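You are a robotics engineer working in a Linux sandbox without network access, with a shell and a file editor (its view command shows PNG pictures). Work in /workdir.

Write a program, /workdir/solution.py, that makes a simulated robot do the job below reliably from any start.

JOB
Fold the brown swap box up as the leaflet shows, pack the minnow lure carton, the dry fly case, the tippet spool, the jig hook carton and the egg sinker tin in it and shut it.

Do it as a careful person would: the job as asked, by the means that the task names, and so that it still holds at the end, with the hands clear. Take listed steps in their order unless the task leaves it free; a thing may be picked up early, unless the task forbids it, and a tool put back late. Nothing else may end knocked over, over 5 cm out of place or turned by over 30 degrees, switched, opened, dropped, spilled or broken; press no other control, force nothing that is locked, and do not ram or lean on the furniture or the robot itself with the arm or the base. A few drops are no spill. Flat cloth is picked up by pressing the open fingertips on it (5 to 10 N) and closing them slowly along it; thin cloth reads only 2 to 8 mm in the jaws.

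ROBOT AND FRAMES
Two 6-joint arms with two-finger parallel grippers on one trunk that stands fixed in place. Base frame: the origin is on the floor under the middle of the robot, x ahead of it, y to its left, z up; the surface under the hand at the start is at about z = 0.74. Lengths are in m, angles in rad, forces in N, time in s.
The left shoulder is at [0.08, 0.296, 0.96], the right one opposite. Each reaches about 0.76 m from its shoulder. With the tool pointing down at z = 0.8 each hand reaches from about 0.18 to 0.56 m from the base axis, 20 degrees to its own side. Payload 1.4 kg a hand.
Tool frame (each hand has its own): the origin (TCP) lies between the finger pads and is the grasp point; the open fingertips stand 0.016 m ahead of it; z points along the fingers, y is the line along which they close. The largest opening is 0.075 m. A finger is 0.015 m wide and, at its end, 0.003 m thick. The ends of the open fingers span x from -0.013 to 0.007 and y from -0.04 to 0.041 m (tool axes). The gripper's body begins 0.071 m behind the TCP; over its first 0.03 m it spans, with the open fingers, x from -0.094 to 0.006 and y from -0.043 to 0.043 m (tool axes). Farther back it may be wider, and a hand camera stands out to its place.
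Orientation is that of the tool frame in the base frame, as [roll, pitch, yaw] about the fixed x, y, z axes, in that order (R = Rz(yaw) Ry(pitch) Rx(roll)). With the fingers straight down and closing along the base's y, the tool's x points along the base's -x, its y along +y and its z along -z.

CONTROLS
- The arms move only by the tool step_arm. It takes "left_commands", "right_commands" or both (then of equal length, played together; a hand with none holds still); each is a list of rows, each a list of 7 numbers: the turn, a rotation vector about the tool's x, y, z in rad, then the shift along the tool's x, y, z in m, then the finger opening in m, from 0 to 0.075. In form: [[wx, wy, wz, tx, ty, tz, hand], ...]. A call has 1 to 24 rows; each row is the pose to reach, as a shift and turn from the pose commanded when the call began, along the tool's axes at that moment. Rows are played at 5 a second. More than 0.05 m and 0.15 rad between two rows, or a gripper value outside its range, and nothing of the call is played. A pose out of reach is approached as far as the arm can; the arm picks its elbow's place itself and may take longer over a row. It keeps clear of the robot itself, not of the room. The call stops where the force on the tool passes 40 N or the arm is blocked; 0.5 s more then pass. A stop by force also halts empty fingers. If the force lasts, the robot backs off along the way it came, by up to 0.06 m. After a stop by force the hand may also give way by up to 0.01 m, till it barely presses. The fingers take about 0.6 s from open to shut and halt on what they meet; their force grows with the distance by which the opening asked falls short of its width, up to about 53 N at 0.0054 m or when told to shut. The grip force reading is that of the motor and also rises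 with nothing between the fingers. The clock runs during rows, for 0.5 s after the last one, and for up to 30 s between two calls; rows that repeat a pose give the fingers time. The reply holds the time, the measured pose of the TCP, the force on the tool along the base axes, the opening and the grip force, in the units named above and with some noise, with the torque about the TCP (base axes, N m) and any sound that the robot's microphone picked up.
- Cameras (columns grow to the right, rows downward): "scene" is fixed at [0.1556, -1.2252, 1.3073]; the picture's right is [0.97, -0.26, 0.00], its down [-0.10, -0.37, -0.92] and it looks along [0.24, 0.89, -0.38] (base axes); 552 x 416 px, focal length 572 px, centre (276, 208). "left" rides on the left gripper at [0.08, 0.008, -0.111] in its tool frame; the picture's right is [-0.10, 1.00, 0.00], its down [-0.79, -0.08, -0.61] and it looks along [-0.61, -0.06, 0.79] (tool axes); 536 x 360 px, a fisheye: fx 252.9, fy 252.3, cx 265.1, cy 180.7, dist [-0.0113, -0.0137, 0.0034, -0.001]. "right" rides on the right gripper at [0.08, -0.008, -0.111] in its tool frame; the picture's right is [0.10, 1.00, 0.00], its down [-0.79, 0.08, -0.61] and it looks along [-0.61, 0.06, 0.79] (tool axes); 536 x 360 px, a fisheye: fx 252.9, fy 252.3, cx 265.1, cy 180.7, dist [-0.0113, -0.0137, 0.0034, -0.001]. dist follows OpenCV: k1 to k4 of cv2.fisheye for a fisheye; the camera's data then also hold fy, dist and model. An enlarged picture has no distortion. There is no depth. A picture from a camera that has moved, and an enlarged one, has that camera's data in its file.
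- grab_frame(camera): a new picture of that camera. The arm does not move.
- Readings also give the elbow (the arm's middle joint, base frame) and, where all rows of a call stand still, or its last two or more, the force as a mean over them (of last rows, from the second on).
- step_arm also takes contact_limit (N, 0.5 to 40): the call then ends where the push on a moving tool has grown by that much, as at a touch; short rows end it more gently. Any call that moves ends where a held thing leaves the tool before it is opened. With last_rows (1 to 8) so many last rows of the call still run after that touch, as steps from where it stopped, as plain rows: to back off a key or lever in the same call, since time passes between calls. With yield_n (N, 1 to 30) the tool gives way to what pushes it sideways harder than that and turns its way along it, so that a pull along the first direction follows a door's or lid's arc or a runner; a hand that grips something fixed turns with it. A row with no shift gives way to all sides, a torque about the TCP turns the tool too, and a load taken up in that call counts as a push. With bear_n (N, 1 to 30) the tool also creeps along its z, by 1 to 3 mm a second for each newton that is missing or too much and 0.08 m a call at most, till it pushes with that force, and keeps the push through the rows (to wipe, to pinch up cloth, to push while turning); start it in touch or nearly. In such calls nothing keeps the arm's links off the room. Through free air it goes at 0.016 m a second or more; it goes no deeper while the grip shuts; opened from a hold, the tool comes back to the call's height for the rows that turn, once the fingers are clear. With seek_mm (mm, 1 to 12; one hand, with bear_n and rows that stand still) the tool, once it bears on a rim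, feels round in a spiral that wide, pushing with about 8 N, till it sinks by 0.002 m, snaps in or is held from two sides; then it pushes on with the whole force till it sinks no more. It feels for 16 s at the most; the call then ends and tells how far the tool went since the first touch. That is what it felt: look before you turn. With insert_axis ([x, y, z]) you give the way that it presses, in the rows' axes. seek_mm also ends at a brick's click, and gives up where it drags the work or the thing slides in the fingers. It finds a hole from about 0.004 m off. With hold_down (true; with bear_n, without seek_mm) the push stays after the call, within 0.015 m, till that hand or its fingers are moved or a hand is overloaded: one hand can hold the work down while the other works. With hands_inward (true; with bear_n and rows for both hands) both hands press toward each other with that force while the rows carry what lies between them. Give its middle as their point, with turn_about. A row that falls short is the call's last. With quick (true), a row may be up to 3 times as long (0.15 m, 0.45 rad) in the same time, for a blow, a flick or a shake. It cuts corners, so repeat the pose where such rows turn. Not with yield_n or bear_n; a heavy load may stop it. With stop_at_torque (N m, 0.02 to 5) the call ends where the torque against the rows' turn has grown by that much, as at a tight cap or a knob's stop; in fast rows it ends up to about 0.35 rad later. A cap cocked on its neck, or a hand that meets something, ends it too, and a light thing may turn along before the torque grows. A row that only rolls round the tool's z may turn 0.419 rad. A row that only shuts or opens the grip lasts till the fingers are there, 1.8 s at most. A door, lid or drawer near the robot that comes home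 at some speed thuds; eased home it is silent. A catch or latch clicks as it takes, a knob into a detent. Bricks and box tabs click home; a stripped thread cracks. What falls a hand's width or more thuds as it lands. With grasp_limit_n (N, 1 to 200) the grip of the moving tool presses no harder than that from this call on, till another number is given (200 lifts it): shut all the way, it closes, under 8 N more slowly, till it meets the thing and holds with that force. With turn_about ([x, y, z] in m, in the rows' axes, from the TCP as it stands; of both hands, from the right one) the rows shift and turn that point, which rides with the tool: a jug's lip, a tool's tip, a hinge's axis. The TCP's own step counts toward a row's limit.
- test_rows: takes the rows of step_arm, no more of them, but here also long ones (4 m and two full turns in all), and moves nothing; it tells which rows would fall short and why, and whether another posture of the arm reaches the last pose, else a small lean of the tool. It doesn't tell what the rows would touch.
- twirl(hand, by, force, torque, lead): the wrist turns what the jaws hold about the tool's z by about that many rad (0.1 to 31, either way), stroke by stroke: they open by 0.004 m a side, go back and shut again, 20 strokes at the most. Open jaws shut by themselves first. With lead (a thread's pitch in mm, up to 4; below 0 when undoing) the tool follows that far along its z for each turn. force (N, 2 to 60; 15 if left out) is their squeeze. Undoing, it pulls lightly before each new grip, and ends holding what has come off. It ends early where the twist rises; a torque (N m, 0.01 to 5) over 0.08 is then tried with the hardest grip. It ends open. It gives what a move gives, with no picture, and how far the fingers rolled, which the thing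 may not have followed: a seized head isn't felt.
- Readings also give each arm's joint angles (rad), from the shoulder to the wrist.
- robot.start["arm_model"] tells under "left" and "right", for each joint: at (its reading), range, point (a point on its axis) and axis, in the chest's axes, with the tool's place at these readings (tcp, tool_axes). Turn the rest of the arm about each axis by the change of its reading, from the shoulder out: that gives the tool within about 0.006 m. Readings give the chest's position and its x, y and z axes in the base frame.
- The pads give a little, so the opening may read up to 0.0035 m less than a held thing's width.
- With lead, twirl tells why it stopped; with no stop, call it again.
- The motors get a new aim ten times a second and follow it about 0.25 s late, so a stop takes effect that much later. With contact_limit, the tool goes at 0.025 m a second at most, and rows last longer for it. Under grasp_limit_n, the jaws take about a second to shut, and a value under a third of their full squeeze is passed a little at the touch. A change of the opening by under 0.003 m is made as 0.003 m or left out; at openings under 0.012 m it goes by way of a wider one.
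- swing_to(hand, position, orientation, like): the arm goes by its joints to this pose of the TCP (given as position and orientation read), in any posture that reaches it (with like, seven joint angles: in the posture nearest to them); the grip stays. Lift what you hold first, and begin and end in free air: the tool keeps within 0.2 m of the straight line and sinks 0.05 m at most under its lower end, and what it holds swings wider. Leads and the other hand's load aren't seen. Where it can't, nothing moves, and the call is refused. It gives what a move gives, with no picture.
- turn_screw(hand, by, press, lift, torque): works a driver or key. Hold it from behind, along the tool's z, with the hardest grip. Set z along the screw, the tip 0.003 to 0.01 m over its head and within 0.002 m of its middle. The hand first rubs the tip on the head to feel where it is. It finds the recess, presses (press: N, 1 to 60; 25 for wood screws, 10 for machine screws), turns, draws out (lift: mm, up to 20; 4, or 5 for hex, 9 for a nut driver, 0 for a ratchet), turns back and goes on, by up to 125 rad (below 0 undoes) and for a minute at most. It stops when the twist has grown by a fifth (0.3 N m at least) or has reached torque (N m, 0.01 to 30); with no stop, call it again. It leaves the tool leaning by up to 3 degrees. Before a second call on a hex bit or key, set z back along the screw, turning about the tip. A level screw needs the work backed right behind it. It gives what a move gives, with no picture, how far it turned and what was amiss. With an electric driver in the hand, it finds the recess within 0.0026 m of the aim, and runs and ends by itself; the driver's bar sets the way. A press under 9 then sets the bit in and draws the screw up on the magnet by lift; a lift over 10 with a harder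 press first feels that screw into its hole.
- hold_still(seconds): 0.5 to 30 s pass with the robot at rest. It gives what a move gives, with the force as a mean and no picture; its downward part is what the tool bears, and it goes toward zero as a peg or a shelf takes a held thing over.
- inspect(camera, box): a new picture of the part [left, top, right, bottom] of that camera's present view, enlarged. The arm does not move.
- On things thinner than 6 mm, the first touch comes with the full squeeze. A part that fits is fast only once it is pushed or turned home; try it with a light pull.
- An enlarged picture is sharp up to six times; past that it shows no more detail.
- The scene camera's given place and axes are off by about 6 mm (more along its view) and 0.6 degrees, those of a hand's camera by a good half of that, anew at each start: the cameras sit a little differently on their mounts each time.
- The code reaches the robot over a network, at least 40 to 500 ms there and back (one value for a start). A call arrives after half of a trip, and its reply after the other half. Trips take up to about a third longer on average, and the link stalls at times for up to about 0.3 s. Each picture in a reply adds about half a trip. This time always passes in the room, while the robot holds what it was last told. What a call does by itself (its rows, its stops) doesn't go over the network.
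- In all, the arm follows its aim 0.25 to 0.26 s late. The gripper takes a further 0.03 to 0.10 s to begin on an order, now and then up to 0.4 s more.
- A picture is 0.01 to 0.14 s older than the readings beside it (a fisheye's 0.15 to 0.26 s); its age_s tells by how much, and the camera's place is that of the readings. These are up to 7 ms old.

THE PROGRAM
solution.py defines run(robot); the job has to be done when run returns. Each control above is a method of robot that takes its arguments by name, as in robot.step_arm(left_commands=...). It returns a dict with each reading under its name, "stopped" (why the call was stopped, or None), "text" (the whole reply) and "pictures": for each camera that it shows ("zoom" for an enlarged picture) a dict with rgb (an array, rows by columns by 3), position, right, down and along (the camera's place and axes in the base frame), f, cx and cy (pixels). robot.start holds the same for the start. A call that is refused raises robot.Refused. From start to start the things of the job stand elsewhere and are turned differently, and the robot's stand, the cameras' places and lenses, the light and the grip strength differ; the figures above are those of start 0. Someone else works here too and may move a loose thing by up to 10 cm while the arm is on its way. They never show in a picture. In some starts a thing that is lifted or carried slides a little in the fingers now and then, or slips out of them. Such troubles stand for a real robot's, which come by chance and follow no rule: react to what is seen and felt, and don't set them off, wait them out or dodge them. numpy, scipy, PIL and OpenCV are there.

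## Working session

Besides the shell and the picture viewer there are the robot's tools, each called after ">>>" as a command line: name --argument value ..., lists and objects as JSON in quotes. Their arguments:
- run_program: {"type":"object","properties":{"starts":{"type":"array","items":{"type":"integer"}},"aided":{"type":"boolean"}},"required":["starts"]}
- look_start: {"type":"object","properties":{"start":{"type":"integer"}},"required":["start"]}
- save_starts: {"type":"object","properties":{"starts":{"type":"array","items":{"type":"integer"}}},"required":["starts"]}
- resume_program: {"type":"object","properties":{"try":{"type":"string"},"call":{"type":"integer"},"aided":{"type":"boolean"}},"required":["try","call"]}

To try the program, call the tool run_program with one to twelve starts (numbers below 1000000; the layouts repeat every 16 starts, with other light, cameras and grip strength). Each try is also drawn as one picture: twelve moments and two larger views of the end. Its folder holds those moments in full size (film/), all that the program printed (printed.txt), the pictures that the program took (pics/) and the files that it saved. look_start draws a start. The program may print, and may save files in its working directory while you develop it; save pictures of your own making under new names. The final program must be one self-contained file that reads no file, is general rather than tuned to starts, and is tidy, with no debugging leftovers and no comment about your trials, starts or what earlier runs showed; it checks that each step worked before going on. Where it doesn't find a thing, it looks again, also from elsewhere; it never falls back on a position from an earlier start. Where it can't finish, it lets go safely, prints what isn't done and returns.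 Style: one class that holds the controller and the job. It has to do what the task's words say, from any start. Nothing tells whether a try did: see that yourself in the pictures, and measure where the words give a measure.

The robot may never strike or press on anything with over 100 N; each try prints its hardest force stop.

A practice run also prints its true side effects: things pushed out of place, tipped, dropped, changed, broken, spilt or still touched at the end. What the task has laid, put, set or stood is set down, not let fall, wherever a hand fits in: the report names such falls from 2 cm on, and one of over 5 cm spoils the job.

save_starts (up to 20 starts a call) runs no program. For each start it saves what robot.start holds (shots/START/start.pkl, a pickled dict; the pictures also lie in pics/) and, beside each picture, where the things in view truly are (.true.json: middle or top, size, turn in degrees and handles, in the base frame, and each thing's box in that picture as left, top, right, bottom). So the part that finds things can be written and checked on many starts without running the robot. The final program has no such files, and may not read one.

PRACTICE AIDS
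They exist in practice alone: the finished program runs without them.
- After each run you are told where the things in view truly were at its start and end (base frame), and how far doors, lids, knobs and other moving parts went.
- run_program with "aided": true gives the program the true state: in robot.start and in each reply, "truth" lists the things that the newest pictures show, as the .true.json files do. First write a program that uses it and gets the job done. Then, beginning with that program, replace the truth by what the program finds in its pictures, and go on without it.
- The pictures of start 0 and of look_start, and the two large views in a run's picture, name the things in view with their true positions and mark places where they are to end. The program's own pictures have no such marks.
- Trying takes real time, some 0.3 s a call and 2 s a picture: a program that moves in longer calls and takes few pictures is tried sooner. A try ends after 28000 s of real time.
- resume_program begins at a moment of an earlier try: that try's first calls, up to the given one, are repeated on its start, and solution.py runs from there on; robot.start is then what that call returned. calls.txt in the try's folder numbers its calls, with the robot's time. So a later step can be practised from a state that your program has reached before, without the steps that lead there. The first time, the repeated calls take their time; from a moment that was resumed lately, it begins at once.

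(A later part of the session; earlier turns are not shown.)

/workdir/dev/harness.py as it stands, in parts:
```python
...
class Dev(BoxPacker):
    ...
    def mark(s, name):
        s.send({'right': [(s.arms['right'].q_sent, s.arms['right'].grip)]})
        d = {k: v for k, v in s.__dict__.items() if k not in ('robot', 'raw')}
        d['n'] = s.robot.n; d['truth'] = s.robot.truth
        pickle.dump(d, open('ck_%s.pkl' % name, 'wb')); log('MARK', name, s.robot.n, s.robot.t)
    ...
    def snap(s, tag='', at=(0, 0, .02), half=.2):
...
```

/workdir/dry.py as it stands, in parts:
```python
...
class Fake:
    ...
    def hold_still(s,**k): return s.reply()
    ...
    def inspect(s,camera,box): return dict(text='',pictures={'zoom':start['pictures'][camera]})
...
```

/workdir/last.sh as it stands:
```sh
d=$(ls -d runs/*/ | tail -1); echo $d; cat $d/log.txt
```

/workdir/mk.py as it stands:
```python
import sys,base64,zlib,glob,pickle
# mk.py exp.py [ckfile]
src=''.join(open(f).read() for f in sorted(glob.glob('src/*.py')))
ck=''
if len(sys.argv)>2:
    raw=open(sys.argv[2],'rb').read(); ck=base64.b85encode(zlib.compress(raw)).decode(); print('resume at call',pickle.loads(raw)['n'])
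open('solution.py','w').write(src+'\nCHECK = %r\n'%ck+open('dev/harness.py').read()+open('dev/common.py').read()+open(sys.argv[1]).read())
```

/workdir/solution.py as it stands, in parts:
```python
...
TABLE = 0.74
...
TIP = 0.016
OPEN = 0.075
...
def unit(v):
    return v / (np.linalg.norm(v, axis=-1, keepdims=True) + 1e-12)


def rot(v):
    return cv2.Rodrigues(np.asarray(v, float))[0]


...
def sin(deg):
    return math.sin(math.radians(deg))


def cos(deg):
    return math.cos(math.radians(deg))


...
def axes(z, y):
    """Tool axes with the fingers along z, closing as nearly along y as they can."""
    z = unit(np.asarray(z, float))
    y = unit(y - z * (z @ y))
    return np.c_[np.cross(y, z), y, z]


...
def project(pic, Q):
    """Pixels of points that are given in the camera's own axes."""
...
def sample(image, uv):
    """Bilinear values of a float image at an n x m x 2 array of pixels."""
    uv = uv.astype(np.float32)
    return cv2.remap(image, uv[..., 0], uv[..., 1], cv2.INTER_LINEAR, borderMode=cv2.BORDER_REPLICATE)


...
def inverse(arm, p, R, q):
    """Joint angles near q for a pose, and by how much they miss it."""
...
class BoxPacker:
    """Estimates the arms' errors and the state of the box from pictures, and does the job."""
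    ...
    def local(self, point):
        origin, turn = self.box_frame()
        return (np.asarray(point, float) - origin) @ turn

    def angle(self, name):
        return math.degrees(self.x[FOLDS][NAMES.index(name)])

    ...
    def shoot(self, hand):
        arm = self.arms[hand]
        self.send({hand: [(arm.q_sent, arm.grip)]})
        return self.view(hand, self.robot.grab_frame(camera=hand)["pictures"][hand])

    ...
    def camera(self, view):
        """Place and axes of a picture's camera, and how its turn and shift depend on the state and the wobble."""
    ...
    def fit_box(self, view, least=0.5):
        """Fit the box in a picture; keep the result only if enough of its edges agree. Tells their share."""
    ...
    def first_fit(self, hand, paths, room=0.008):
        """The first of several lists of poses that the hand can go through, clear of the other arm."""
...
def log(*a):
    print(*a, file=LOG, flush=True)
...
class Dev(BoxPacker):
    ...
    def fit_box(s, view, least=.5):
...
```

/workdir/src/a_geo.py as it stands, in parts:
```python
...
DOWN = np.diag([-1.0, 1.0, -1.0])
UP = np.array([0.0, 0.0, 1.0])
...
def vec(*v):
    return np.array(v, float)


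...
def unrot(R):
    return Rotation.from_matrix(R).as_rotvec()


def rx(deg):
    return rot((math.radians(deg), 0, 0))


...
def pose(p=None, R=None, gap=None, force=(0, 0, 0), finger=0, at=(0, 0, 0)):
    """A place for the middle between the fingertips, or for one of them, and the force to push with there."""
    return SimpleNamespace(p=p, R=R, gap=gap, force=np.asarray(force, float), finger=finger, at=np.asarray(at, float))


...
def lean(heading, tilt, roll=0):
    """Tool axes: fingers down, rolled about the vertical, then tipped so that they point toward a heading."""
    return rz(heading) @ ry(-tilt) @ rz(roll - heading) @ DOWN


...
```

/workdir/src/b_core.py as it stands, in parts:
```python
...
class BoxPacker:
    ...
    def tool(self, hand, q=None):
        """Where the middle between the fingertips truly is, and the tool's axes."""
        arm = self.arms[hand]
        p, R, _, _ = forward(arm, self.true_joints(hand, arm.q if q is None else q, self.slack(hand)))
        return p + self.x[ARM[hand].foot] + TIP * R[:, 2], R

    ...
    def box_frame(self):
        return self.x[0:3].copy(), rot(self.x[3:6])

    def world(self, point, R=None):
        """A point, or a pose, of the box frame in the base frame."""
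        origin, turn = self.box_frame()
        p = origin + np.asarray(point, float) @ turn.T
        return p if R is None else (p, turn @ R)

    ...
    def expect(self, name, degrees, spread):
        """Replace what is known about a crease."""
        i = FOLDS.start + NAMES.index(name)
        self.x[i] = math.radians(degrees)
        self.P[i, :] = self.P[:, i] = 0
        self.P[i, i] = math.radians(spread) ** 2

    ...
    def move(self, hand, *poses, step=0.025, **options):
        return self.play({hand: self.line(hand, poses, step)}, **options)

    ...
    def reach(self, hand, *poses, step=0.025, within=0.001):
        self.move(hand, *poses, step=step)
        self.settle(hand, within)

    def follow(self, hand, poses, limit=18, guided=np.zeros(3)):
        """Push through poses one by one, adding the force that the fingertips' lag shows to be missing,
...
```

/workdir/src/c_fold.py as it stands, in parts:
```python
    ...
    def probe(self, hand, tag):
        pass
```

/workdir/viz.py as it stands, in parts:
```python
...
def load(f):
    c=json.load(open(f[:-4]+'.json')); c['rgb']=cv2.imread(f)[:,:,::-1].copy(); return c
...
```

>>> resume_program --try "runs/039_start15" --call 472 --aided true

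```text
start 15: the program ran to its end; ended at 926 s after 25 calls; force stops 1, the hardest at 40 N; side effects: swap box right side is still touched; picture: runs/040_start15/film.png
truly, at the start (base frame, m): brown swap box middle [0.4, -0.09, 0.741], turned -180.0 degrees; minnow lure carton middle [0.505, 0.23, 0.76], turned -90.0 degrees; brown swap box inside top [0.4, -0.092, 0.743], turned -180.0 degrees; dry fly case middle [0.42, 0.27, 0.757], turned -90.0 degrees; tippet spool middle [0.49, 0.136, 0.757], turned 102.0 degrees; jig hook carton middle [0.42, 0.178, 0.757], turned -90.0 degrees; egg sinker tin middle [0.339, 0.27, 0.758], turned 23.0 degrees; brown swap box right side middle [0.277, -0.09, 0.741], turned to 0.0 degrees (shut 90.0, open 0.0); brown swap box right front ear middle [0.277, 0.015, 0.741], turned to -0.0 degrees (shut 90.0, open 0.0); brown swap box front wall middle [0.4, 0.013, 0.741], turned to -0.0 degrees (shut 90.0, open 0.0); brown swap box right back ear middle [0.277, -0.193, 0.741], turned to 0.0 degrees (shut 90.0, open 0.0); brown swap box wall top middle [0.4, 0.038, 0.741], turned to -0.0 degrees (shut 90.0, open 0.0); brown swap box inner wall middle [0.4, 0.062, 0.741], turned to 0.0 degrees (shut 90.0, open 0.0); brown swap box back wall middle [0.4, -0.194, 0.741], turned to -0.0 degrees (shut 90.0, open 0.0); swap goods board middle [0.4, 0.23, 0.744], turned -90.0 degrees; brown swap box right lid wing middle [0.287, -0.294, 0.741], turned to 0.0 degrees (shut 90.0, open 0.0)
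truly, at the end (base frame, m): brown swap box middle [0.427, -0.103, 0.742], turned 176.0 degrees; minnow lure carton middle [0.505, 0.23, 0.76], turned -90.0 degrees; brown swap box inside top [0.427, -0.105, 0.743], turned 176.0 degrees; dry fly case middle [0.42, 0.27, 0.757], turned -90.0 degrees; tippet spool middle [0.49, 0.136, 0.757], turned 102.0 degrees; jig hook carton middle [0.42, 0.178, 0.757], turned -90.0 degrees; egg sinker tin middle [0.339, 0.27, 0.758], turned 23.0 degrees; brown swap box right side middle [0.326, -0.096, 0.763], turned to 89.4 degrees (shut 90.0, open 0.0); brown swap box wall top middle [0.433, -0.025, 0.786], turned to 70.5 degrees (shut 90.0, open 0.0); brown swap box right back ear middle [0.344, -0.178, 0.763], turned to 84.7 degrees (shut 90.0, open 0.0); brown swap box inner wall middle [0.432, -0.03, 0.766], turned to 104.5 degrees (shut 90.0, open 0.0); brown swap box front wall middle [0.433, -0.022, 0.763], turned to 89.3 degrees (shut 90.0, open 0.0); brown swap box back wall middle [0.42, -0.206, 0.742], turned to -0.1 degrees (shut 90.0, open 0.0); brown swap box left side middle [0.528, -0.11, 0.763], turned to 89.9 degrees (shut 90.0, open 0.0); brown swap box right lid wing middle [0.3, -0.299, 0.742], turned to 0.7 degrees (shut 90.0, open 0.0); brown swap box left back ear middle [0.498, -0.189, 0.763], turned to 83.7 degrees (shut 90.0, open 0.0)
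truly, parts that move: brown swap box right side turns from 90 (shut) to 0 (open) degrees: 0 at the start, 0 to 91.3 on the way, 89.4 at the end; brown swap box right front ear turns from 90 (shut) to 0 (open) degrees: -0 at the start, -0 to 92.7 on the way, 89.5 at the end; brown swap box front wall turns from 90 (shut) to 0 (open) degrees: -0 at the start, -0 to 90.7 on the way, 89.3 at the end; brown swap box right back ear turns from 90 (shut) to 0 (open) degrees: 0 at the start, 0 to 84.7 on the way, 84.7 at the end; brown swap box wall top turns from 90 (shut) to 0 (open) degrees: -0 at the start, -0 to 97.8 on the way, 70.5 at the end; brown swap box inner wall turns from 90 (shut) to 0 (open) degrees: 0 at the start, 0 to 109.4 on the way, 104.5 at the end; brown swap box back wall turns from 90 (shut) to 0 (open) degrees: -0 at the start, -0.2 to 1.6 on the way, -0.1 at the end; brown swap box right lid wing turns from 90 (shut) to 0 (open) degrees: 0 at the start, 0 to 0.7 on the way, 0.7 at the end
```

```bash
cd /workdir; sh last.sh | cut -c1-170 | tail -24
```

```text
runs/040_start15/
  fit 0475_left 0.94 213 shift [-6.5 -0.8 -0. ] fearF 86/90 sideN 80/90 fearN 82/90 bearN 87/85
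# 484 F5 left t 916.1 tip [-0.8 76.4 47.5] miss [-0.8 -0.1  1.5] [-0.1  0.  -0.4] F [-0.1  0.4  7.3] gap 0.0 grip 39.1
    F5 front 90 inner 106 fearF 90 sideF 90 bearN 85 fearN 90 sideN 89 top 71 ([0.427, -0.103, 0.742], 176.0, 0)
["left joints allow a turn about the tool's z of", 'chest position', 'chest axes', 'stops so far', 'truth', 'pictures']
# 486 F10 left t 917.6 tip [-1.2 76.7 46.1] miss [-1.2  0.3  0.1] [ 0.   0.1 -0.4] F [-0.2  0.8 13.3] gap 0.0 grip 39.2
    F10 front 89 inner 105 fearF 90 sideF 90 bearN 85 fearN 90 sideN 89 top 71 ([0.427, -0.103, 0.742], 176.0, 0)

# 488 F16 left t 919.0 tip [-1.7 77.3 44.6] miss [-1.6  0.9 -1.3] [-0.1  0.5 -0.3] F [-1.  -0.7 18.4] gap 0.0 grip 38.7
    F16 front 89 inner 105 fearF 90 sideF 90 bearN 85 fearN 90 sideN 89 top 71 ([0.427, -0.103, 0.742], 176.0, 0)

# 490 F22 left t 920.5 tip [-4.2 78.7 41.7] miss [-4.   2.5 -4.3] [ 0.3  1.1 -0.3] F [ 1.9 -1.7 23.9] gap 0.0 grip 39.7
    F22 front 89 inner 105 fearF 90 sideF 90 bearN 85 fearN 90 sideN 89 top 71 ([0.427, -0.103, 0.742], 176.0, 0)

# 492 F28 left t 921.9 tip [-5.5 79.  38.4] miss [-5.2  3.  -7.6] [ 0.4  1.4 -0.3] F [ 4.1 -3.8 29.1] gap 0.0 grip 39.3
    F28 front 89 inner 104 fearF 90 sideF 90 bearN 85 fearN 90 sideN 89 top 71 ([0.427, -0.103, 0.742], 176.0, 0)

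    end front 89 inner 104 fearF 90 sideF 90 bearN 85 fearN 90 sideN 89 top 71 ([0.427, -0.103, 0.742], 176.0, 0)
MARK pressed 497 926.3
```

```bash
cd /workdir && cat > exp/e24.py <<'E'
def main(b):
    h = 'left'; b.every = 2
    R = b.box_frame()[1] @ lean(0, 8, 0)
    b.move(h, pose(b.world((0, .078, .07)), R, .03)); b.reach(h, pose(b.world((0, .078, .026))), step=.01)
    b.move(h, *[pose(gap=0)] * 4, grasp_limit_n=20); b.probe(h, 'sq')
    b.follow(h, [pose(b.world((0, .078, z)), R, 0, -F * UP) for z, F in zip(np.linspace(.025, .012, 8), np.linspace(10, 22, 8))], limit=32)
    b.move(h, pose()); b.probe(h, 'eased')
    b.move(h, pose(gap=.03), pose(), grasp_limit_n=200)
    b.move(h, pose(b.world((0, .078, .07)), lean(0, 15, 0))); b.snap('end'); b.mark('pressed')
E
python3 mk.py exp/e24.py runs/040_start15/ck_pressed.pkl && python3 dry.py 15 | tail -20
```

```text
resume at call 497
dry ok 518 calls 15 s
```

>>> resume_program --try "runs/040_start15" --call 497 --aided true

```text
start 15: the program ran to its end; ended at 949 s after 27 calls; force stops 0; side effects: swap box right side is still touched; picture: runs/041_start15/film.png
truly, at the start (base frame, m): brown swap box middle [0.4, -0.09, 0.741], turned -180.0 degrees; minnow lure carton middle [0.505, 0.23, 0.76], turned -90.0 degrees; brown swap box inside top [0.4, -0.092, 0.743], turned -180.0 degrees; dry fly case middle [0.42, 0.27, 0.757], turned -90.0 degrees; tippet spool middle [0.49, 0.136, 0.757], turned 102.0 degrees; jig hook carton middle [0.42, 0.178, 0.757], turned -90.0 degrees; egg sinker tin middle [0.339, 0.27, 0.758], turned 23.0 degrees; brown swap box right side middle [0.277, -0.09, 0.741], turned to 0.0 degrees (shut 90.0, open 0.0); brown swap box right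 front ear middle [0.277, 0.015, 0.741], turned to -0.0 degrees (shut 90.0, open 0.0); brown swap box front wall middle [0.4, 0.013, 0.741], turned to -0.0 degrees (shut 90.0, open 0.0); brown swap box right back ear middle [0.277, -0.193, 0.741], turned to 0.0 degrees (shut 90.0, open 0.0); brown swap box wall top middle [0.4, 0.038, 0.741], turned to -0.0 degrees (shut 90.0, open 0.0); brown swap box inner wall middle [0.4, 0.062, 0.741], turned to 0.0 degrees (shut 90.0, open 0.0); brown swap box back wall middle [0.4, -0.194, 0.741], turned to -0.0 degrees (shut 90.0, open 0.0); swap goods board middle [0.4, 0.23, 0.744], turned -90.0 degrees; brown swap box right lid wing middle [0.287, -0.294, 0.741], turned to 0.0 degrees (shut 90.0, open 0.0)
truly, at the end (base frame, m): brown swap box middle [0.426, -0.101, 0.742], turned 176.0 degrees; minnow lure carton middle [0.505, 0.23, 0.76], turned -90.0 degrees; brown swap box inside top [0.426, -0.102, 0.744], turned 176.0 degrees; dry fly case middle [0.42, 0.27, 0.757], turned -90.0 degrees; tippet spool middle [0.49, 0.136, 0.757], turned 102.0 degrees; jig hook carton middle [0.42, 0.178, 0.757], turned -90.0 degrees; egg sinker tin middle [0.339, 0.27, 0.758], turned 23.0 degrees; brown swap box right side middle [0.325, -0.094, 0.764], turned to 89.5 degrees (shut 90.0, open 0.0); brown swap box inner wall middle [0.432, -0.017, 0.787], turned to 61.9 degrees (shut 90.0, open 0.0); brown swap box wall top middle [0.434, 0.005, 0.781], turned to 56.4 degrees (shut 90.0, open 0.0); brown swap box right back ear middle [0.343, -0.176, 0.763], turned to 84.7 degrees (shut 90.0, open 0.0); brown swap box front wall middle [0.433, -0.006, 0.76], turned to 52.5 degrees (shut 90.0, open 0.0); brown swap box left front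 ear middle [0.506, -0.027, 0.765], turned to 88.8 degrees (shut 90.0, open 0.0); brown swap box right front ear middle [0.357, -0.017, 0.765], turned to 87.5 degrees (shut 90.0, open 0.0); brown swap box back wall middle [0.419, -0.204, 0.742], turned to 0.3 degrees (shut 90.0, open 0.0); brown swap box left side middle [0.528, -0.108, 0.764], turned to 89.5 degrees (shut 90.0, open 0.0)
truly, parts that move: brown swap box right side turns from 90 (shut) to 0 (open) degrees: 0 at the start, 0 to 89.7 on the way, 89.5 at the end; brown swap box right front ear turns from 90 (shut) to 0 (open) degrees: -0 at the start, -0 to 89.6 on the way, 87.5 at the end; brown swap box front wall turns from 90 (shut) to 0 (open) degrees: -0 at the start, -0 to 89.8 on the way, 52.5 at the end; brown swap box right back ear turns from 90 (shut) to 0 (open) degrees: 0 at the start, 0 to 84.7 on the way, 84.7 at the end; brown swap box wall top turns from 90 (shut) to 0 (open) degrees: -0 at the start, -0 to 74.3 on the way, 56.4 at the end; brown swap box inner wall turns from 90 (shut) to 0 (open) degrees: 0 at the start, 0 to 107.7 on the way, 61.9 at the end; brown swap box back wall turns from 90 (shut) to 0 (open) degrees: -0 at the start, -0.3 to 1.2 on the way, 0.3 at the end; brown swap box right lid wing turns from 90 (shut) to 0 (open) degrees: 0 at the start, 0 to 0.7 on the way, 0.7 at the end
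```

```bash
cd /workdir; sh last.sh | cut -c1-170 | tail -24
```

```text
runs/041_start15/
# 505 sq left t 935.2 tip [ 1.7 75.4 29.1] miss [ 1.5 -2.8  3.1] [-0.2 -0.4  0.3] F [-8.   6.   2.3] gap 0.0119 grip 16.5
    sq front 89 inner 96 sideF 90 bearN 85 fearN 90 wingN 1 sideN 89 top 74 ([0.427, -0.102, 0.742], 176.0, 0)
  > 507 [ 1. 69. 27.] miss [ 1. -4.  2.] ff [  0.   0. -10.] F [ 3.4 -4.  14.3] gap 0.0112 18.6
  > 508 [ 0. 69. 25.] miss [-0. -4.  2.] ff [ -0.    0.3 -11.9] F [ 2.2 -3.  16. ] gap 0.0112 18.5
    t front 90 inner 99 sideF 90 bearN 85 fearN 90 wingN 1 sideN 89 top 72 ([0.427, -0.103, 0.742], 176.0, 0)
  > 510 [ 0. 70. 25.] miss [ 0. -3.  4.] ff [  0.1   0.6 -13.9] F [-1.6 -1.1 17.2] gap 0.0112 18.4
  > 511 [-0. 69. 25.] miss [-1. -4.  5.] ff [  0.2   0.7 -16.3] F [-2.4  1.4 19. ] gap 0.0112 18.0
    t front 90 inner 99 sideF 90 bearN 85 fearN 90 wingN 1 sideN 89 top 72 ([0.427, -0.103, 0.742], 176.0, 0)
  > 513 [ 0. 70. 24.] miss [-0. -3.  7.] ff [  0.4   0.9 -18.9] F [-1.4 -1.3 23.4] gap 0.0112 17.9
  > 514 [-1. 70. 23.] miss [-1. -2.  7.] ff [  0.6   0.9 -21.8] F [-1.7  0.6 25.2] gap 0.0112 17.6
    t front 90 inner 99 sideF 90 bearN 85 fearN 90 wingN 1 sideN 89 top 72 ([0.427, -0.103, 0.742], 176.0, 0)
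  > 516 [-2. 70. 21.] miss [-2. -2.  7.] ff [  0.9   0.9 -24.8] F [ 1.1 -2.9 30.6] gap 0.0112 17.5
  > 517 [-3. 71. 15.] miss [-3. -1.  3.] ff [  1.3   0.9 -27.8] F [ 0.4 -2.6 31.8] gap 0.0115 18.7
    t front 89 inner 98 sideF 90 bearN 85 fearN 90 wingN 1 sideN 89 top 73 ([0.427, -0.103, 0.742], 176.0, 0)
# 519 eased left t 945.6 tip [ 0.8 73.8 25.7] miss [ 0.4 -4.2 13.7] [-1.6  0.3  0.3] F [ 2.  -0.6  9.6] gap 0.0112 grip 18.5
    eased front 89 inner 99 sideF 90 bearN 85 fearN 90 wingN 1 sideN 89 top 73 ([0.427, -0.103, 0.742], 176.0, 0)
    end front 52 inner 62 fearF 89 sideF 90 bearN 85 fearN 88 sideN 90 top 56 ([0.426, -0.101, 0.742], 176.0, 0)
MARK pressed 524 949.4
```

```bash
cd /workdir
cat > exp/e25.py <<'E'
def main(b):
    h = 'left'
    b.move(h, pose(b.world((0, .09, .12)), lean(-45, 20, 0), OPEN))
    b.move(h, pose(b.world((.05, .03, .055)), lean(0, 15, -60), OPEN))
    pic = b.shoot(h); eye, ax, _ = b.camera(pic)
    for i, pt in enumerate(((.056, .075, .004), (.09, .075, .004))):
        u, v = project(pic.pic, (b.world(pt) - eye) @ ax)
        r = b.robot.inspect(camera=h, box=[int(u - 45), int(v - 34), int(u + 45), int(v + 34)]); cv2.imwrite('s_h%d.jpg' % i, r['pictures']['zoom']['rgb'][:, :, ::-1])
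    b.move(h, pose(b.world((0, .2, .14)), lean(-45, 20, 0)))
    b.snap('slot', (.056, .075, .01), .06)
    log({k: v for k, v in b.robot.truth.items() if k in ('inner wall', 'wall top', 'front wall')})
E
python3 - <<'E'
import pickle,glob,cv2,numpy as np,runpy
M=runpy.run_path('/workdir/solution.py'); globals().update({k:v for k,v in M.items() if not k.startswith('__')})
import json
for f in sorted(glob.glob('/workdir/runs/008_start15/pics/*.png'))[:20]: print(f.split('/')[-1],end=' ')
t=json.load(open('/workdir/shots/15/pics/000_right.true.json'))
for e in (t if isinstance(t,list) else t['things']):
    if 'inner' in e['name'] or 'top' in e['name']: print(e)
E
```

```text
000_left.png 000_right.png 000_scene.png 005_left.png 009_left.png 012_left.png 016_left.png 019_left.png 023_left.png 027_left.png 032_right.png 036_right.png 040_right.png 044_right.png 047_right.png 051_right.png 055_right.png 078_scene.png 079_zoom.png 100_zoom.png {'name': 'brown swap box wall top', 'centre': [0.4, 0.038, 0.741], 'moves': 'turns', 'axis': [1.0, 0.0, 0.0], 'pivot': [0.4, 0.034, 0.741], 'now': -0.0, 'shut_open': [90.0, 0.0], 'box': [307, 103, 336, 212]}
{'name': 'brown swap box inner wall', 'centre': [0.4, 0.062, 0.741], 'handles': [[0.4, 0.075, 0.741]], 'moves': 'turns', 'axis': [1.0, 0.0, 0.0], 'pivot': [0.4, 0.041, 0.741], 'now': 0.0, 'shut_open': [90.0, 0.0], 'box': [311, 103, 365, 212]}
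```

```bash
cd /workdir && python3 - <<'E'
import cv2,numpy as np,json,runpy,glob
M=runpy.run_path('/workdir/src/a_geo.py'); globals().update({k:v for k,v in M.items() if not k.startswith('__')})
out=[]
for n in ('009_left','012_left','016_left','019_left','027_left','036_right','040_right','044_right','047_right','055_right'):
    j=json.load(open('runs/008_start15/pics/%s.json'%n)); im=cv2.imread('runs/008_start15/pics/%s.png'%n)
    A=np.c_[j['right'],j['down'],j['along']]
    for sx in (-.056,.056):
        Q=(vec(.4+sx,-.09+.075,.743)-j['position'])@A; u,v=project(j,Q)
        if 45<u<490 and 45<v<315: out.append((np.linalg.norm(Q),cv2.resize(im[int(v)-45:int(v)+45,int(u)-45:int(u)+45],None,fx=3,fy=3,interpolation=cv2.INTER_CUBIC)))
out.sort(key=lambda t:t[0]); print([round(o[0],3) for o in out])
cv2.imwrite('v/a.png',np.hstack([o[1] for o in out[:4]]))
E
```

```text
[np.float64(0.14), np.float64(0.144), np.float64(0.173), np.float64(0.215), np.float64(0.219), np.float64(0.221), np.float64(0.227), np.float64(0.245), np.float64(0.26), np.float64(0.261), np.float64(0.262), np.float64(0.283), np.float64(0.285), np.float64(0.318), np.float64(0.328)]
```

View /workdir/v/a.png

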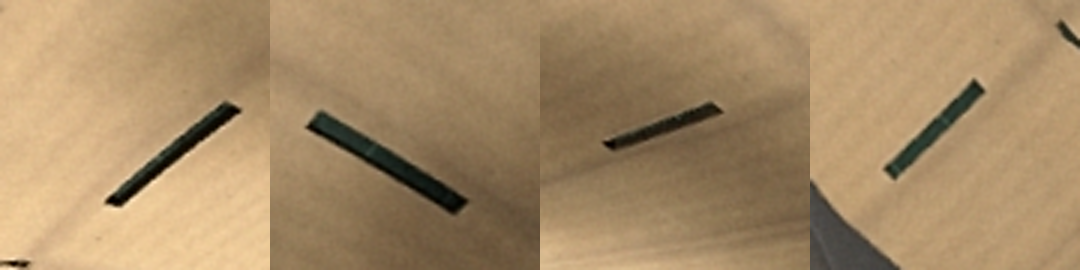

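```bash
cd /workdir && python3 - <<'E'
import cv2,numpy as np,json,runpy,glob,pickle
M=runpy.run_path('/workdir/solution.py'); globals().update({k:v for k,v in M.items() if not k.startswith('__')})
out=[]
for f in sorted(glob.glob('runs/03[0-9]_start15/v_*_left.pkl')+glob.glob('runs/03[0-9]_start15/v_*_right.pkl')):
    d=pickle.load(open(f,'rb')); b=BoxPacker.__new__(BoxPacker); b.x,b.P,b.arms=d['x'],d['P'],d['arms']
    v=SimpleNamespace(**d['view']); v.rgb=v.pic['rgb'].astype(np.float32)
    if abs(b.angle('front'))>3 or abs(b.angle('top'))>3: continue
    eye,ax,_=b.camera(v); e=b.local(eye)
    if not(.0<e[1]<.25 and e[2]<.26): continue
    sh=b.fit_box(v); eye,ax,_=b.camera(v)
    xs,ys=np.arange(-.11,.11,.00025),np.arange(.06,.185,.00025)
    g=np.stack([*np.meshgrid(xs,ys),np.full((len(ys),len(xs)),.003)],-1)
    im=sample(v.rgb,project(v.pic,(b.world(g)-eye)@ax))
    res=[]
    for s in (-1,1):
        col=im[:, (xs*s>.045)&(xs*s<.066),0].mean(1); sel=(ys>.066)&(ys<.085); c=col[sel]; y=ys[sel]
        base=np.median(c); w=np.clip((base-c)/(base-c.min()),0,1); w[w<.15]=0
        gr=np.gradient(col); k=np.argmin(np.where(ys>.165,gr,0))
        c0=im[:, (xs*s>.0)&(xs*s<.03),0].mean(1); k0=np.argmin(np.where(ys>.165,np.gradient(c0),0))
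        res.append('slot %.1f w %.1f (c %.0f) tab %.1f edge %.1f'%((w@y)/w.sum()*1e3,w.sum()*.25,base-c.min(),ys[k]*1e3,ys[k0]*1e3))
    print(f[5:8],f[-14:-4],round(sh,2),(e*1e3).round(),res); out.append(im)
    if len(out)>7: break
E
```

```text
030 0292_right 0.88 [ 98.  20. 198.] ['slot 69.7 w 6.5 (c 1) tab 172.3 edge 60.0', 'slot 82.0 w 4.3 (c 1) tab 180.3 edge 60.0']
030 _0323_left 0.96 [ -5. 224. 170.] ['slot 75.6 w 4.0 (c 200) tab 184.8 edge 165.3', 'slot 75.6 w 3.9 (c 199) tab 182.3 edge 178.0']
031 _0323_left 0.96 [ 11. 240. 171.] ['slot 75.2 w 3.7 (c 211) tab 60.0 edge 60.0', 'slot 75.5 w 3.9 (c 210) tab 184.3 edge 184.0']
031 _0330_left 0.93 [ 57. 238. 150.] ['slot 75.5 w 3.8 (c 168) tab 171.3 edge 167.8', 'slot 75.9 w 4.0 (c 183) tab 184.8 edge 182.0']
031 _0338_left 0.89 [-98. 236. 161.] ['slot 73.3 w 3.5 (c 72) tab 181.0 edge 60.0', 'slot 75.5 w 3.9 (c 153) tab 175.8 edge 172.8']
031 0346_right 0.86 [-103.   87.  232.] ['slot 76.3 w 4.1 (c 139) tab 176.3 edge 173.3', 'slot 75.2 w 4.1 (c 140) tab 176.0 edge 173.0']
031 0361_right 0.78 [-100.  134.  181.] ['slot 76.6 w 4.5 (c 4) tab 177.3 edge 174.0', 'slot 71.3 w 5.0 (c 3) tab 177.3 edge 174.0']
032 0303_right 0.8 [ 87.  21. 204.] ['slot 69.2 w 4.9 (c 13) tab 173.8 edge 60.0', 'slot 81.9 w 4.6 (c 2) tab 184.3 edge 183.3']
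```

```bash
cd /workdir && cat > exp/e25.py <<'E'
def fine(b, tag):
    b.snap(tag, (0, .075, .02), .13); T = b.robot.truth; a = b.arms['left']
    log('   FINE', tag, [T[k]['now'] for k in ('front wall', 'wall top', 'inner wall', 'left front ear')], 'gap', a.gap, b.robot.last['left_grip_force'], (b.local(b.tool('left')[0]) * 1e3).round(), np.degrees(unrot(b.tool('left')[1] @ DOWN.T)).round(1))
def main(b):
    h = 'left'; turn = b.box_frame()[1]
    b.expect('front', 90, 1); b.expect('top', 70, 2); b.expect('inner', 108, 2)
    R = turn @ lean(0, 8, 0)
    b.move(h, pose(b.world((0, .077, .06)), R, .035), pose(b.world((0, .077, .01))), step=.012)
    for tilt in (0, 5, 10):
        Rt = turn @ rx(tilt) @ lean(0, 8, 0)
        b.move(h, pose(b.world((0, .078, .01)), Rt, 0), *[pose(force=-8 * UP)] * 5, grasp_limit_n=200); fine(b, 'sq%d' % tilt)
        b.robot.hold_still(seconds=4); fine(b, 'held%d' % tilt)
        for lim in (35, 25):
            b.move(h, *[pose(force=-20 * UP)] * 4, grasp_limit_n=lim); fine(b, 'lim%d' % lim)
        b.move(h, pose(R=R), pose(gap=.02), pose(b.world((0, .078, .01))), grasp_limit_n=200); fine(b, 'open%d' % tilt)
    b.move(h, pose(b.world((0, .078, .07)), lean(0, 15, 0))); fine(b, 'end'); b.mark('pressed')
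E
python3 mk.py exp/e25.py runs/039_start15/ck_front.pkl
```

```text
resume at call 472
```

>>> resume_program --try "runs/039_start15" --call 472 --aided true

```text
start 15: the program ran to its end; ended at 949 s after 34 calls; force stops 0; side effects: swap box right side is still touched; picture: runs/042_start15/film.png
truly, at the start (base frame, m): brown swap box middle [0.4, -0.09, 0.741], turned -180.0 degrees; minnow lure carton middle [0.505, 0.23, 0.76], turned -90.0 degrees; brown swap box inside top [0.4, -0.092, 0.743], turned -180.0 degrees; dry fly case middle [0.42, 0.27, 0.757], turned -90.0 degrees; tippet spool middle [0.49, 0.136, 0.757], turned 102.0 degrees; jig hook carton middle [0.42, 0.178, 0.757], turned -90.0 degrees; egg sinker tin middle [0.339, 0.27, 0.758], turned 23.0 degrees; brown swap box right side middle [0.277, -0.09, 0.741], turned to 0.0 degrees (shut 90.0, open 0.0); brown swap box right front ear middle [0.277, 0.015, 0.741], turned to -0.0 degrees (shut 90.0, open 0.0); brown swap box front wall middle [0.4, 0.013, 0.741], turned to -0.0 degrees (shut 90.0, open 0.0); brown swap box right back ear middle [0.277, -0.193, 0.741], turned to 0.0 degrees (shut 90.0, open 0.0); brown swap box wall top middle [0.4, 0.038, 0.741], turned to -0.0 degrees (shut 90.0, open 0.0); brown swap box inner wall middle [0.4, 0.062, 0.741], turned to 0.0 degrees (shut 90.0, open 0.0); brown swap box back wall middle [0.4, -0.194, 0.741], turned to -0.0 degrees (shut 90.0, open 0.0); swap goods board middle [0.4, 0.23, 0.744], turned -90.0 degrees; brown swap box right lid wing middle [0.287, -0.294, 0.741], turned to 0.0 degrees (shut 90.0, open 0.0)
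truly, at the end (base frame, m): brown swap box middle [0.428, -0.105, 0.743], turned 176.0 degrees; minnow lure carton middle [0.505, 0.23, 0.76], turned -90.0 degrees; brown swap box inside top [0.428, -0.107, 0.745], turned 176.0 degrees; dry fly case middle [0.42, 0.27, 0.757], turned -90.0 degrees; tippet spool middle [0.49, 0.136, 0.757], turned 102.0 degrees; jig hook carton middle [0.42, 0.178, 0.757], turned -90.0 degrees; egg sinker tin middle [0.339, 0.27, 0.758], turned 23.0 degrees; brown swap box right side middle [0.326, -0.099, 0.765], turned to 89.5 degrees (shut 90.0, open 0.0); brown swap box wall top middle [0.433, -0.028, 0.789], turned to 80.3 degrees (shut 90.0, open 0.0); brown swap box inner wall middle [0.433, -0.031, 0.768], turned to 98.6 degrees (shut 90.0, open 0.0); brown swap box front wall middle [0.433, -0.024, 0.767], turned to 89.4 degrees (shut 90.0, open 0.0); brown swap box right back ear middle [0.345, -0.181, 0.763], turned to 84.6 degrees (shut 90.0, open 0.0); brown swap box right front ear middle [0.359, -0.022, 0.766], turned to 89.5 degrees (shut 90.0, open 0.0); brown swap box left front ear middle [0.508, -0.033, 0.767], turned to 89.5 degrees (shut 90.0, open 0.0); brown swap box back wall middle [0.42, -0.208, 0.742], turned to 1.1 degrees (shut 90.0, open 0.0); brown swap box left side middle [0.529, -0.113, 0.765], turned to 89.5 degrees (shut 90.0, open 0.0)
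truly, parts that move: brown swap box right side turns from 90 (shut) to 0 (open) degrees: 0 at the start, 0 to 89.7 on the way, 89.5 at the end; brown swap box right front ear turns from 90 (shut) to 0 (open) degrees: -0 at the start, -0 to 90 on the way, 89.5 at the end; brown swap box front wall turns from 90 (shut) to 0 (open) degrees: -0 at the start, -0 to 90.6 on the way, 89.4 at the end; brown swap box right back ear turns from 90 (shut) to 0 (open) degrees: 0 at the start, 0 to 84.7 on the way, 84.6 at the end; brown swap box wall top turns from 90 (shut) to 0 (open) degrees: -0 at the start, -0 to 81.5 on the way, 80.3 at the end; brown swap box inner wall turns from 90 (shut) to 0 (open) degrees: 0 at the start, 0 to 107.7 on the way, 98.6 at the end; brown swap box back wall turns from 90 (shut) to 0 (open) degrees: -0 at the start, -0.2 to 3.3 on the way, 1.1 at the end; brown swap box right lid wing turns from 90 (shut) to 0 (open) degrees: 0 at the start, 0 to 0.7 on the way, 0.7 at the end
```

```bash
cd /workdir; sh last.sh | grep -E "FINE|TEXT|STOP|Error|MARK" | cut -c1-200 | tail -24
```

```text
   FINE sq0 [89.7, 77.1, 103.4, 89.6] gap 0.0086 50.9 [-4. 77.  2.] [-0.3 -7.4 -4.2]
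   FINE held0 [89.7, 77.1, 103.4, 89.6] gap 0.0086 50.7 [-4. 77.  2.] [-0.3 -7.4 -4.2]
   FINE lim35 [89.7, 77.3, 103.2, 89.6] gap 0.0086 31.1 [-4. 77.  1.] [-0.3 -7.2 -4.2]
   FINE lim25 [89.7, 77.5, 103.0, 89.6] gap 0.0086 25.8 [-4. 78.  1.] [-0.2 -7.3 -4.2]
   FINE open0 [89.5, 77.9, 101.0, 89.5] gap 0.0205 0.2 [-4. 80.  3.] [ 0.1 -7.1 -4.1]
# 484 TEXT ['heard: click, click']
   FINE sq5 [90.6, 80.1, 100.6, 89.9] gap 0.0086 51.4 [-4. 78.  4.] [ 4.  -6.6 -4.2]
   FINE held5 [90.6, 80.1, 100.6, 89.9] gap 0.0086 50.9 [-4. 78.  4.] [ 4.  -6.6 -4.2]
   FINE lim35 [90.6, 80.2, 100.4, 89.9] gap 0.0094 32.0 [-5. 75.  0.] [ 3.8 -6.4 -4.1]
   FINE lim25 [90.6, 80.3, 100.3, 89.9] gap 0.0094 26.0 [-5. 75. -1.] [ 3.8 -6.3 -4.1]
   FINE open5 [89.4, 79.0, 99.9, 89.5] gap 0.0205 0.1 [-1. 78.  3.] [-0.2 -7.7 -4.2]
   FINE sq10 [90.6, 81.2, 99.4, 89.9] gap 0.0094 50.8 [ 1. 77. 10.] [ 7.5 -6.9 -5.2]
   FINE held10 [90.6, 81.2, 99.4, 89.9] gap 0.0094 50.7 [ 1. 77. 10.] [ 7.5 -6.9 -5.2]
   FINE lim35 [90.6, 81.5, 99.1, 90.0] gap 0.0104 32.3 [-1. 68. -0.] [ 5.9 -6.5 -4.6]
   FINE lim25 [90.6, 81.5, 99.1, 90.0] gap 0.0104 25.9 [-1. 68. -0.] [ 5.9 -6.5 -4.6]
   FINE open10 [89.4, 80.3, 98.6, 89.5] gap 0.0198 0.4 [-3. 75.  3.] [-0.4 -7.5 -4.3]
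   FINE end [89.4, 80.3, 98.6, 89.5] gap 0.0194 0.1 [-2. 81. 64.] [  1.2 -14.6  -0.2]
MARK pressed 506 949.1
```

```bash
cd /workdir
ls v/*.png v/*.jpg | head -30; ls runs/00[2-7]*/ | head -60 | tr '\n' ' '
```

```text
v/a.png
runs/002_start2/: calls.txt film film.png pics printed.txt solution.py  runs/003_start2/: calls.txt film film.png pics printed.txt solution.py  runs/004_start0/: calls.txt film film.png pics printed.txt solution.py  runs/005_start2/: film film.png pics printed.txt solution.py  runs/006_start15/: calls.txt film film.png pics printed.txt solution.py  runs/007_start15/: calls.txt film film.png log.pkl pics printed.txt solution.py  runs/007_start4/: calls.txt film film.png log.pkl pics printed.txt solution.py ls: cannot access 'v/*.jpg': No such file or directory
```

```bash
cd /workdir && ls runs/002_start2/pics runs/003_start2/pics runs/004_start0/pics | grep png | tr '\n' ' '; python3 - <<'E'
import cv2,glob,numpy as np
ims=[cv2.resize(cv2.imread(f),(200,150)) for f in sorted(glob.glob('runs/002_start2/pics/*.png'))[:12]]
while len(ims)%6: ims.append(ims[0]*0)
cv2.imwrite('v/a.png',np.vstack([np.hstack(ims[i:i+6]) for i in range(0,len(ims),6)]))
E
```

```text
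000_left.png 000_right.png 000_scene.png 001_zoom.png 002_zoom.png 003_zoom.png 004_zoom.png 005_zoom.png 006_zoom.png 007_zoom.png 008_zoom.png 000_left.png 000_right.png 000_scene.png 006_zoom.png 007_zoom.png 010_zoom.png 011_zoom.png 013_zoom.png 014_zoom.png 017_zoom.png 018_zoom.png 021_right.png 022_zoom.png 025_right.png 026_zoom.png 029_right.png 030_zoom.png 000_left.png 000_right.png 000_scene.png 
```

View /workdir/v/a.png

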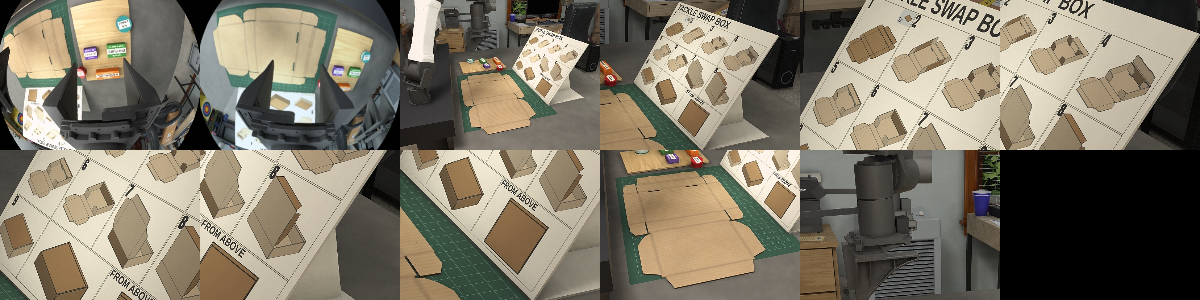

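```bash
cd /workdir && python3 - <<'E'
import cv2,numpy as np
a,b,c=[cv2.imread('runs/002_start2/pics/00%d_zoom.png'%i) for i in (4,5,6)]
cv2.imwrite('v/a.png',np.hstack([cv2.resize(i,(480,360),interpolation=cv2.INTER_AREA) for i in (a,b,c)]))
E
```

```text
(no output)
```

View /workdir/v/a.png

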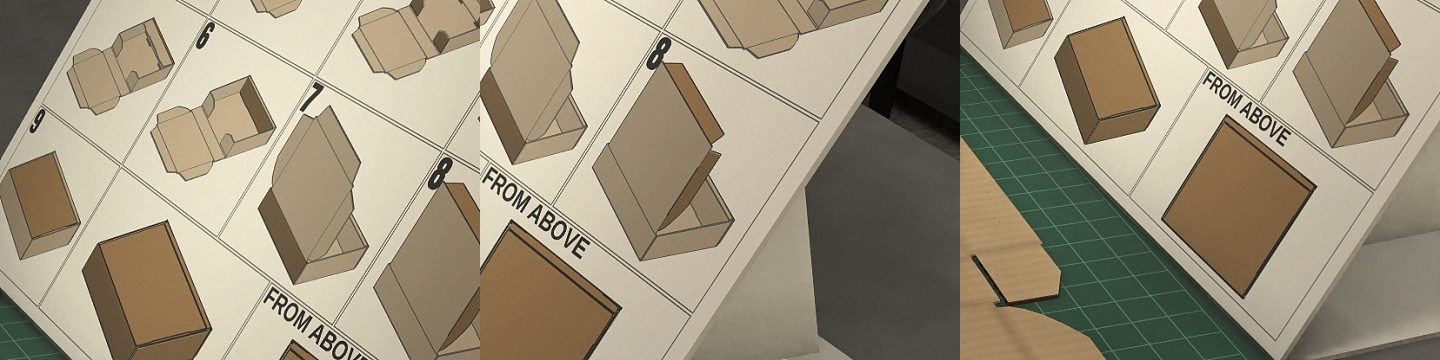

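```bash
cd /workdir
cat > src/d_lid.py <<'E'

    # ------------------------------------------------------------------ the lid

    def grip_front(self, hand):
        """Take the double front wall between the fingers."""
        spot, turn = self.world((0, 0.078, 0.018), np.eye(3))
        poses = self.first_fit(hand, ([pose(spot + 0.075 * UP, turn @ lean(0, tilt), 0.035), pose(spot + 0.035 * UP)]
                                      for tilt in (15, 25, 35, 42)))
        self.move(hand, *poses)
        self.reach(hand, pose(spot), step=0.01)
        self.move(hand, pose(gap=0), pose(), pose())
        return spot, poses[0].R

    def raise_lid(self, hand, holder):
        """Lift the tray, get a finger under the lid's end and swing the back wall up with it."""
        spot, grip = self.grip_front(holder)
        crease = self.crease("back")
        R = self.box_frame()[1] @ lean(90, 40)

        def under(angle, radius=0.195, force=0.0):
            off = max(0.002, 0.035 * sin(60 - angle))
            radius += max(0, 0.035 * (1 - cos(60 - angle))) * (angle < 60)
            return pose(crease.point + radius * crease.radial(angle) - off * crease.onward(angle), R, 0, force * crease.onward(angle))

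        outside = under(10, 0.25).p
        outside[2] = self.x[2] + 0.012
        self.move(hand, pose(outside + 0.08 * UP, R, 0), pose(outside))
        self.move(holder, pose(spot + 0.035 * UP, rot(crease.axis * 0.04) @ grip), step=0.01)
        self.probe(hand, "lifted")
        self.move(hand, under(11), step=0.01)
        self.move(holder, pose(spot, grip), pose(force=-15 * UP), step=0.008)
        self.probe(hand, "under")
        self.move(hand, *[under(angle, np.interp(angle, (60, 100), (0.195, 0.17)), 1.2) for angle in range(20, 111, 10)], step=0.012)
        self.robot.hold_still(seconds=15)
        self.probe(hand, "up")
        self.move(hand, *[under(angle, 0.19) for angle in (100, 80, 60)], under(55, 0.26), step=0.02)

    def twist_wing(self, hand, name, end=115):
        """Take a wing by its faces, from the lid's free end, and turn it in about its crease."""
        crease, start = self.crease(name, -0.043), self.angle(name)
        down = unit(self.crease(name, 0.01).point - self.crease(name).point)

        def path(slant, flip, lead):
            def at(angle, gap, back=0.0):
                radial = crease.radial(angle)
                z = cos(slant) * down - sin(slant) * radial
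                R = axes(z, np.cross(z, flip * radial))
                return pose(crease.point + 0.015 * radial - back * z, R, gap)

            wide = 0.04 + 0.0006 * lead
            return [at(start + lead, wide, 0.1), at(start + lead, wide), *[at(start + lead, 0)] * 3,
                    *[at(angle, 0) for angle in np.linspace(start + lead, end, 10)[1:]],
                    *[at(angle, 0) for angle in np.linspace(end, 0.6 * end, 4)[1:]], at(0.6 * end, 0.02), at(0.6 * end, 0.02, 0.09)]

        ways = [(0, -1, 0), (15, -1, 0), (0, -1, 20), (40, 1, 0), (15, -1, 20), (0, -1, 35), (40, 1, 20), (15, -1, 35), (30, -1, 35), (0, -1, 50)]
        poses = self.first_fit(hand, (path(*way) for way in ways))
        self.move(hand, poses[0])
        self.probe(hand, "above")
        self.reach(hand, poses[1], step=0.015)
        self.move(hand, *poses[2:5])
        self.probe(hand, "gripped")
        self.move(hand, *poses[5:14], step=0.008)
        self.robot.hold_still(seconds=12)
        self.probe(hand, "twisted")
        self.move(hand, *poses[14:], step=0.015)
E
cat > t9.py <<'E'
import runpy,pickle,os,sys
os.makedirs('/tmp/dry',exist_ok=True); os.chdir('/tmp/dry')
M=runpy.run_path('/workdir/solution.py'); globals().update({k:v for k,v in M.items() if not k.startswith('__')})
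class R: start=pickle.load(open('/workdir/shots/15/start.pkl','rb'))
b=BoxPacker(R); b.x[:]=0; b.x[2]=TABLE
def ok(h,poses):
    a=b.arms[h]; best=None
    for seed in ([0,1,1,0,0,0],):
        q=a.q.copy(); worst=0
        for p in poses:
            q,m=inverse(a,p.p-TIP*p.R[:,2],p.R,q); worst=max(worst,m)
    return worst<.002
for name in ('wingN','wingF'):
  for bx,by in ((.39,-.09),(.42,-.09),(.39,-.2),(.42,-.2)):
    for phi in (60,75):
        b.x[:2]=bx,by; b.expect('back',55,1); b.expect('lid',phi-55,1)
        crease=b.crease(name,-.043); down=unit(b.crease(name,.01).point-b.crease(name).point); res=[]
        for slant,flip in ((0,-1),(15,-1),(30,-1),(40,1),(50,1)):
            def at(angle,back=0):
                radial=crease.radial(angle); z=cos(slant)*down-sin(slant)*radial
                return pose(crease.point+.015*radial-back*z,axes(z,np.cross(z,flip*radial)))
            good=[a for a in range(0,151,10) if ok('right',[at(70),at((a+70)/2),at(a),at(a,.08 if a<60 else 0)])]
            res.append('%d/%d:%s'%(slant,flip,(good[0],good[-1]) if good else None))
        print(name,bx,by,phi,*res)
E
python3 mk.py exp/e25.py && python3 t9.py
```

```text
wingN 0.39 -0.09 60 0/-1:(70, 150) 15/-1:(60, 150) 30/-1:(40, 150) 40/1:(0, 110) 50/1:(0, 90)
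wingN 0.39 -0.09 75 0/-1:(50, 150) 15/-1:(40, 150) 30/-1:(30, 150) 40/1:(0, 80) 50/1:(0, 70)
wingN 0.42 -0.09 60 0/-1:(70, 150) 15/-1:(60, 150) 30/-1:(40, 150) 40/1:(0, 110) 50/1:(0, 100)
wingN 0.42 -0.09 75 0/-1:(60, 150) 15/-1:(40, 150) 30/-1:(30, 140) 40/1:(0, 80) 50/1:(0, 70)
wingN 0.39 -0.2 60 0/-1:None 15/-1:None 30/-1:(70, 150) 40/1:(0, 130) 50/1:(0, 130)
wingN 0.39 -0.2 75 0/-1:None 15/-1:(70, 150) 30/-1:(50, 150) 40/1:(0, 110) 50/1:(0, 100)
wingN 0.42 -0.2 60 0/-1:None 15/-1:None 30/-1:(70, 140) 40/1:(0, 130) 50/1:(0, 120)
wingN 0.42 -0.2 75 0/-1:None 15/-1:(70, 150) 30/-1:(60, 140) 40/1:(0, 110) 50/1:(0, 100)
wingF 0.39 -0.09 60 0/-1:(60, 110) 15/-1:(70, 120) 30/-1:None 40/1:None 50/1:None
wingF 0.39 -0.09 75 0/-1:(60, 120) 15/-1:None 30/-1:None 40/1:None 50/1:None
wingF 0.42 -0.09 60 0/-1:(60, 110) 15/-1:None 30/-1:None 40/1:None 50/1:None
wingF 0.42 -0.09 75 0/-1:(60, 120) 15/-1:None 30/-1:None 40/1:None 50/1:None
wingF 0.39 -0.2 60 0/-1:(70, 90) 15/-1:None 30/-1:None 40/1:None 50/1:None
wingF 0.39 -0.2 75 0/-1:(60, 110) 15/-1:(70, 110) 30/-1:None 40/1:None 50/1:None
wingF 0.42 -0.2 60 0/-1:None 15/-1:None 30/-1:None 40/1:None 50/1:None
wingF 0.42 -0.2 75 0/-1:(70, 110) 15/-1:None 30/-1:None 40/1:None 50/1:None
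```

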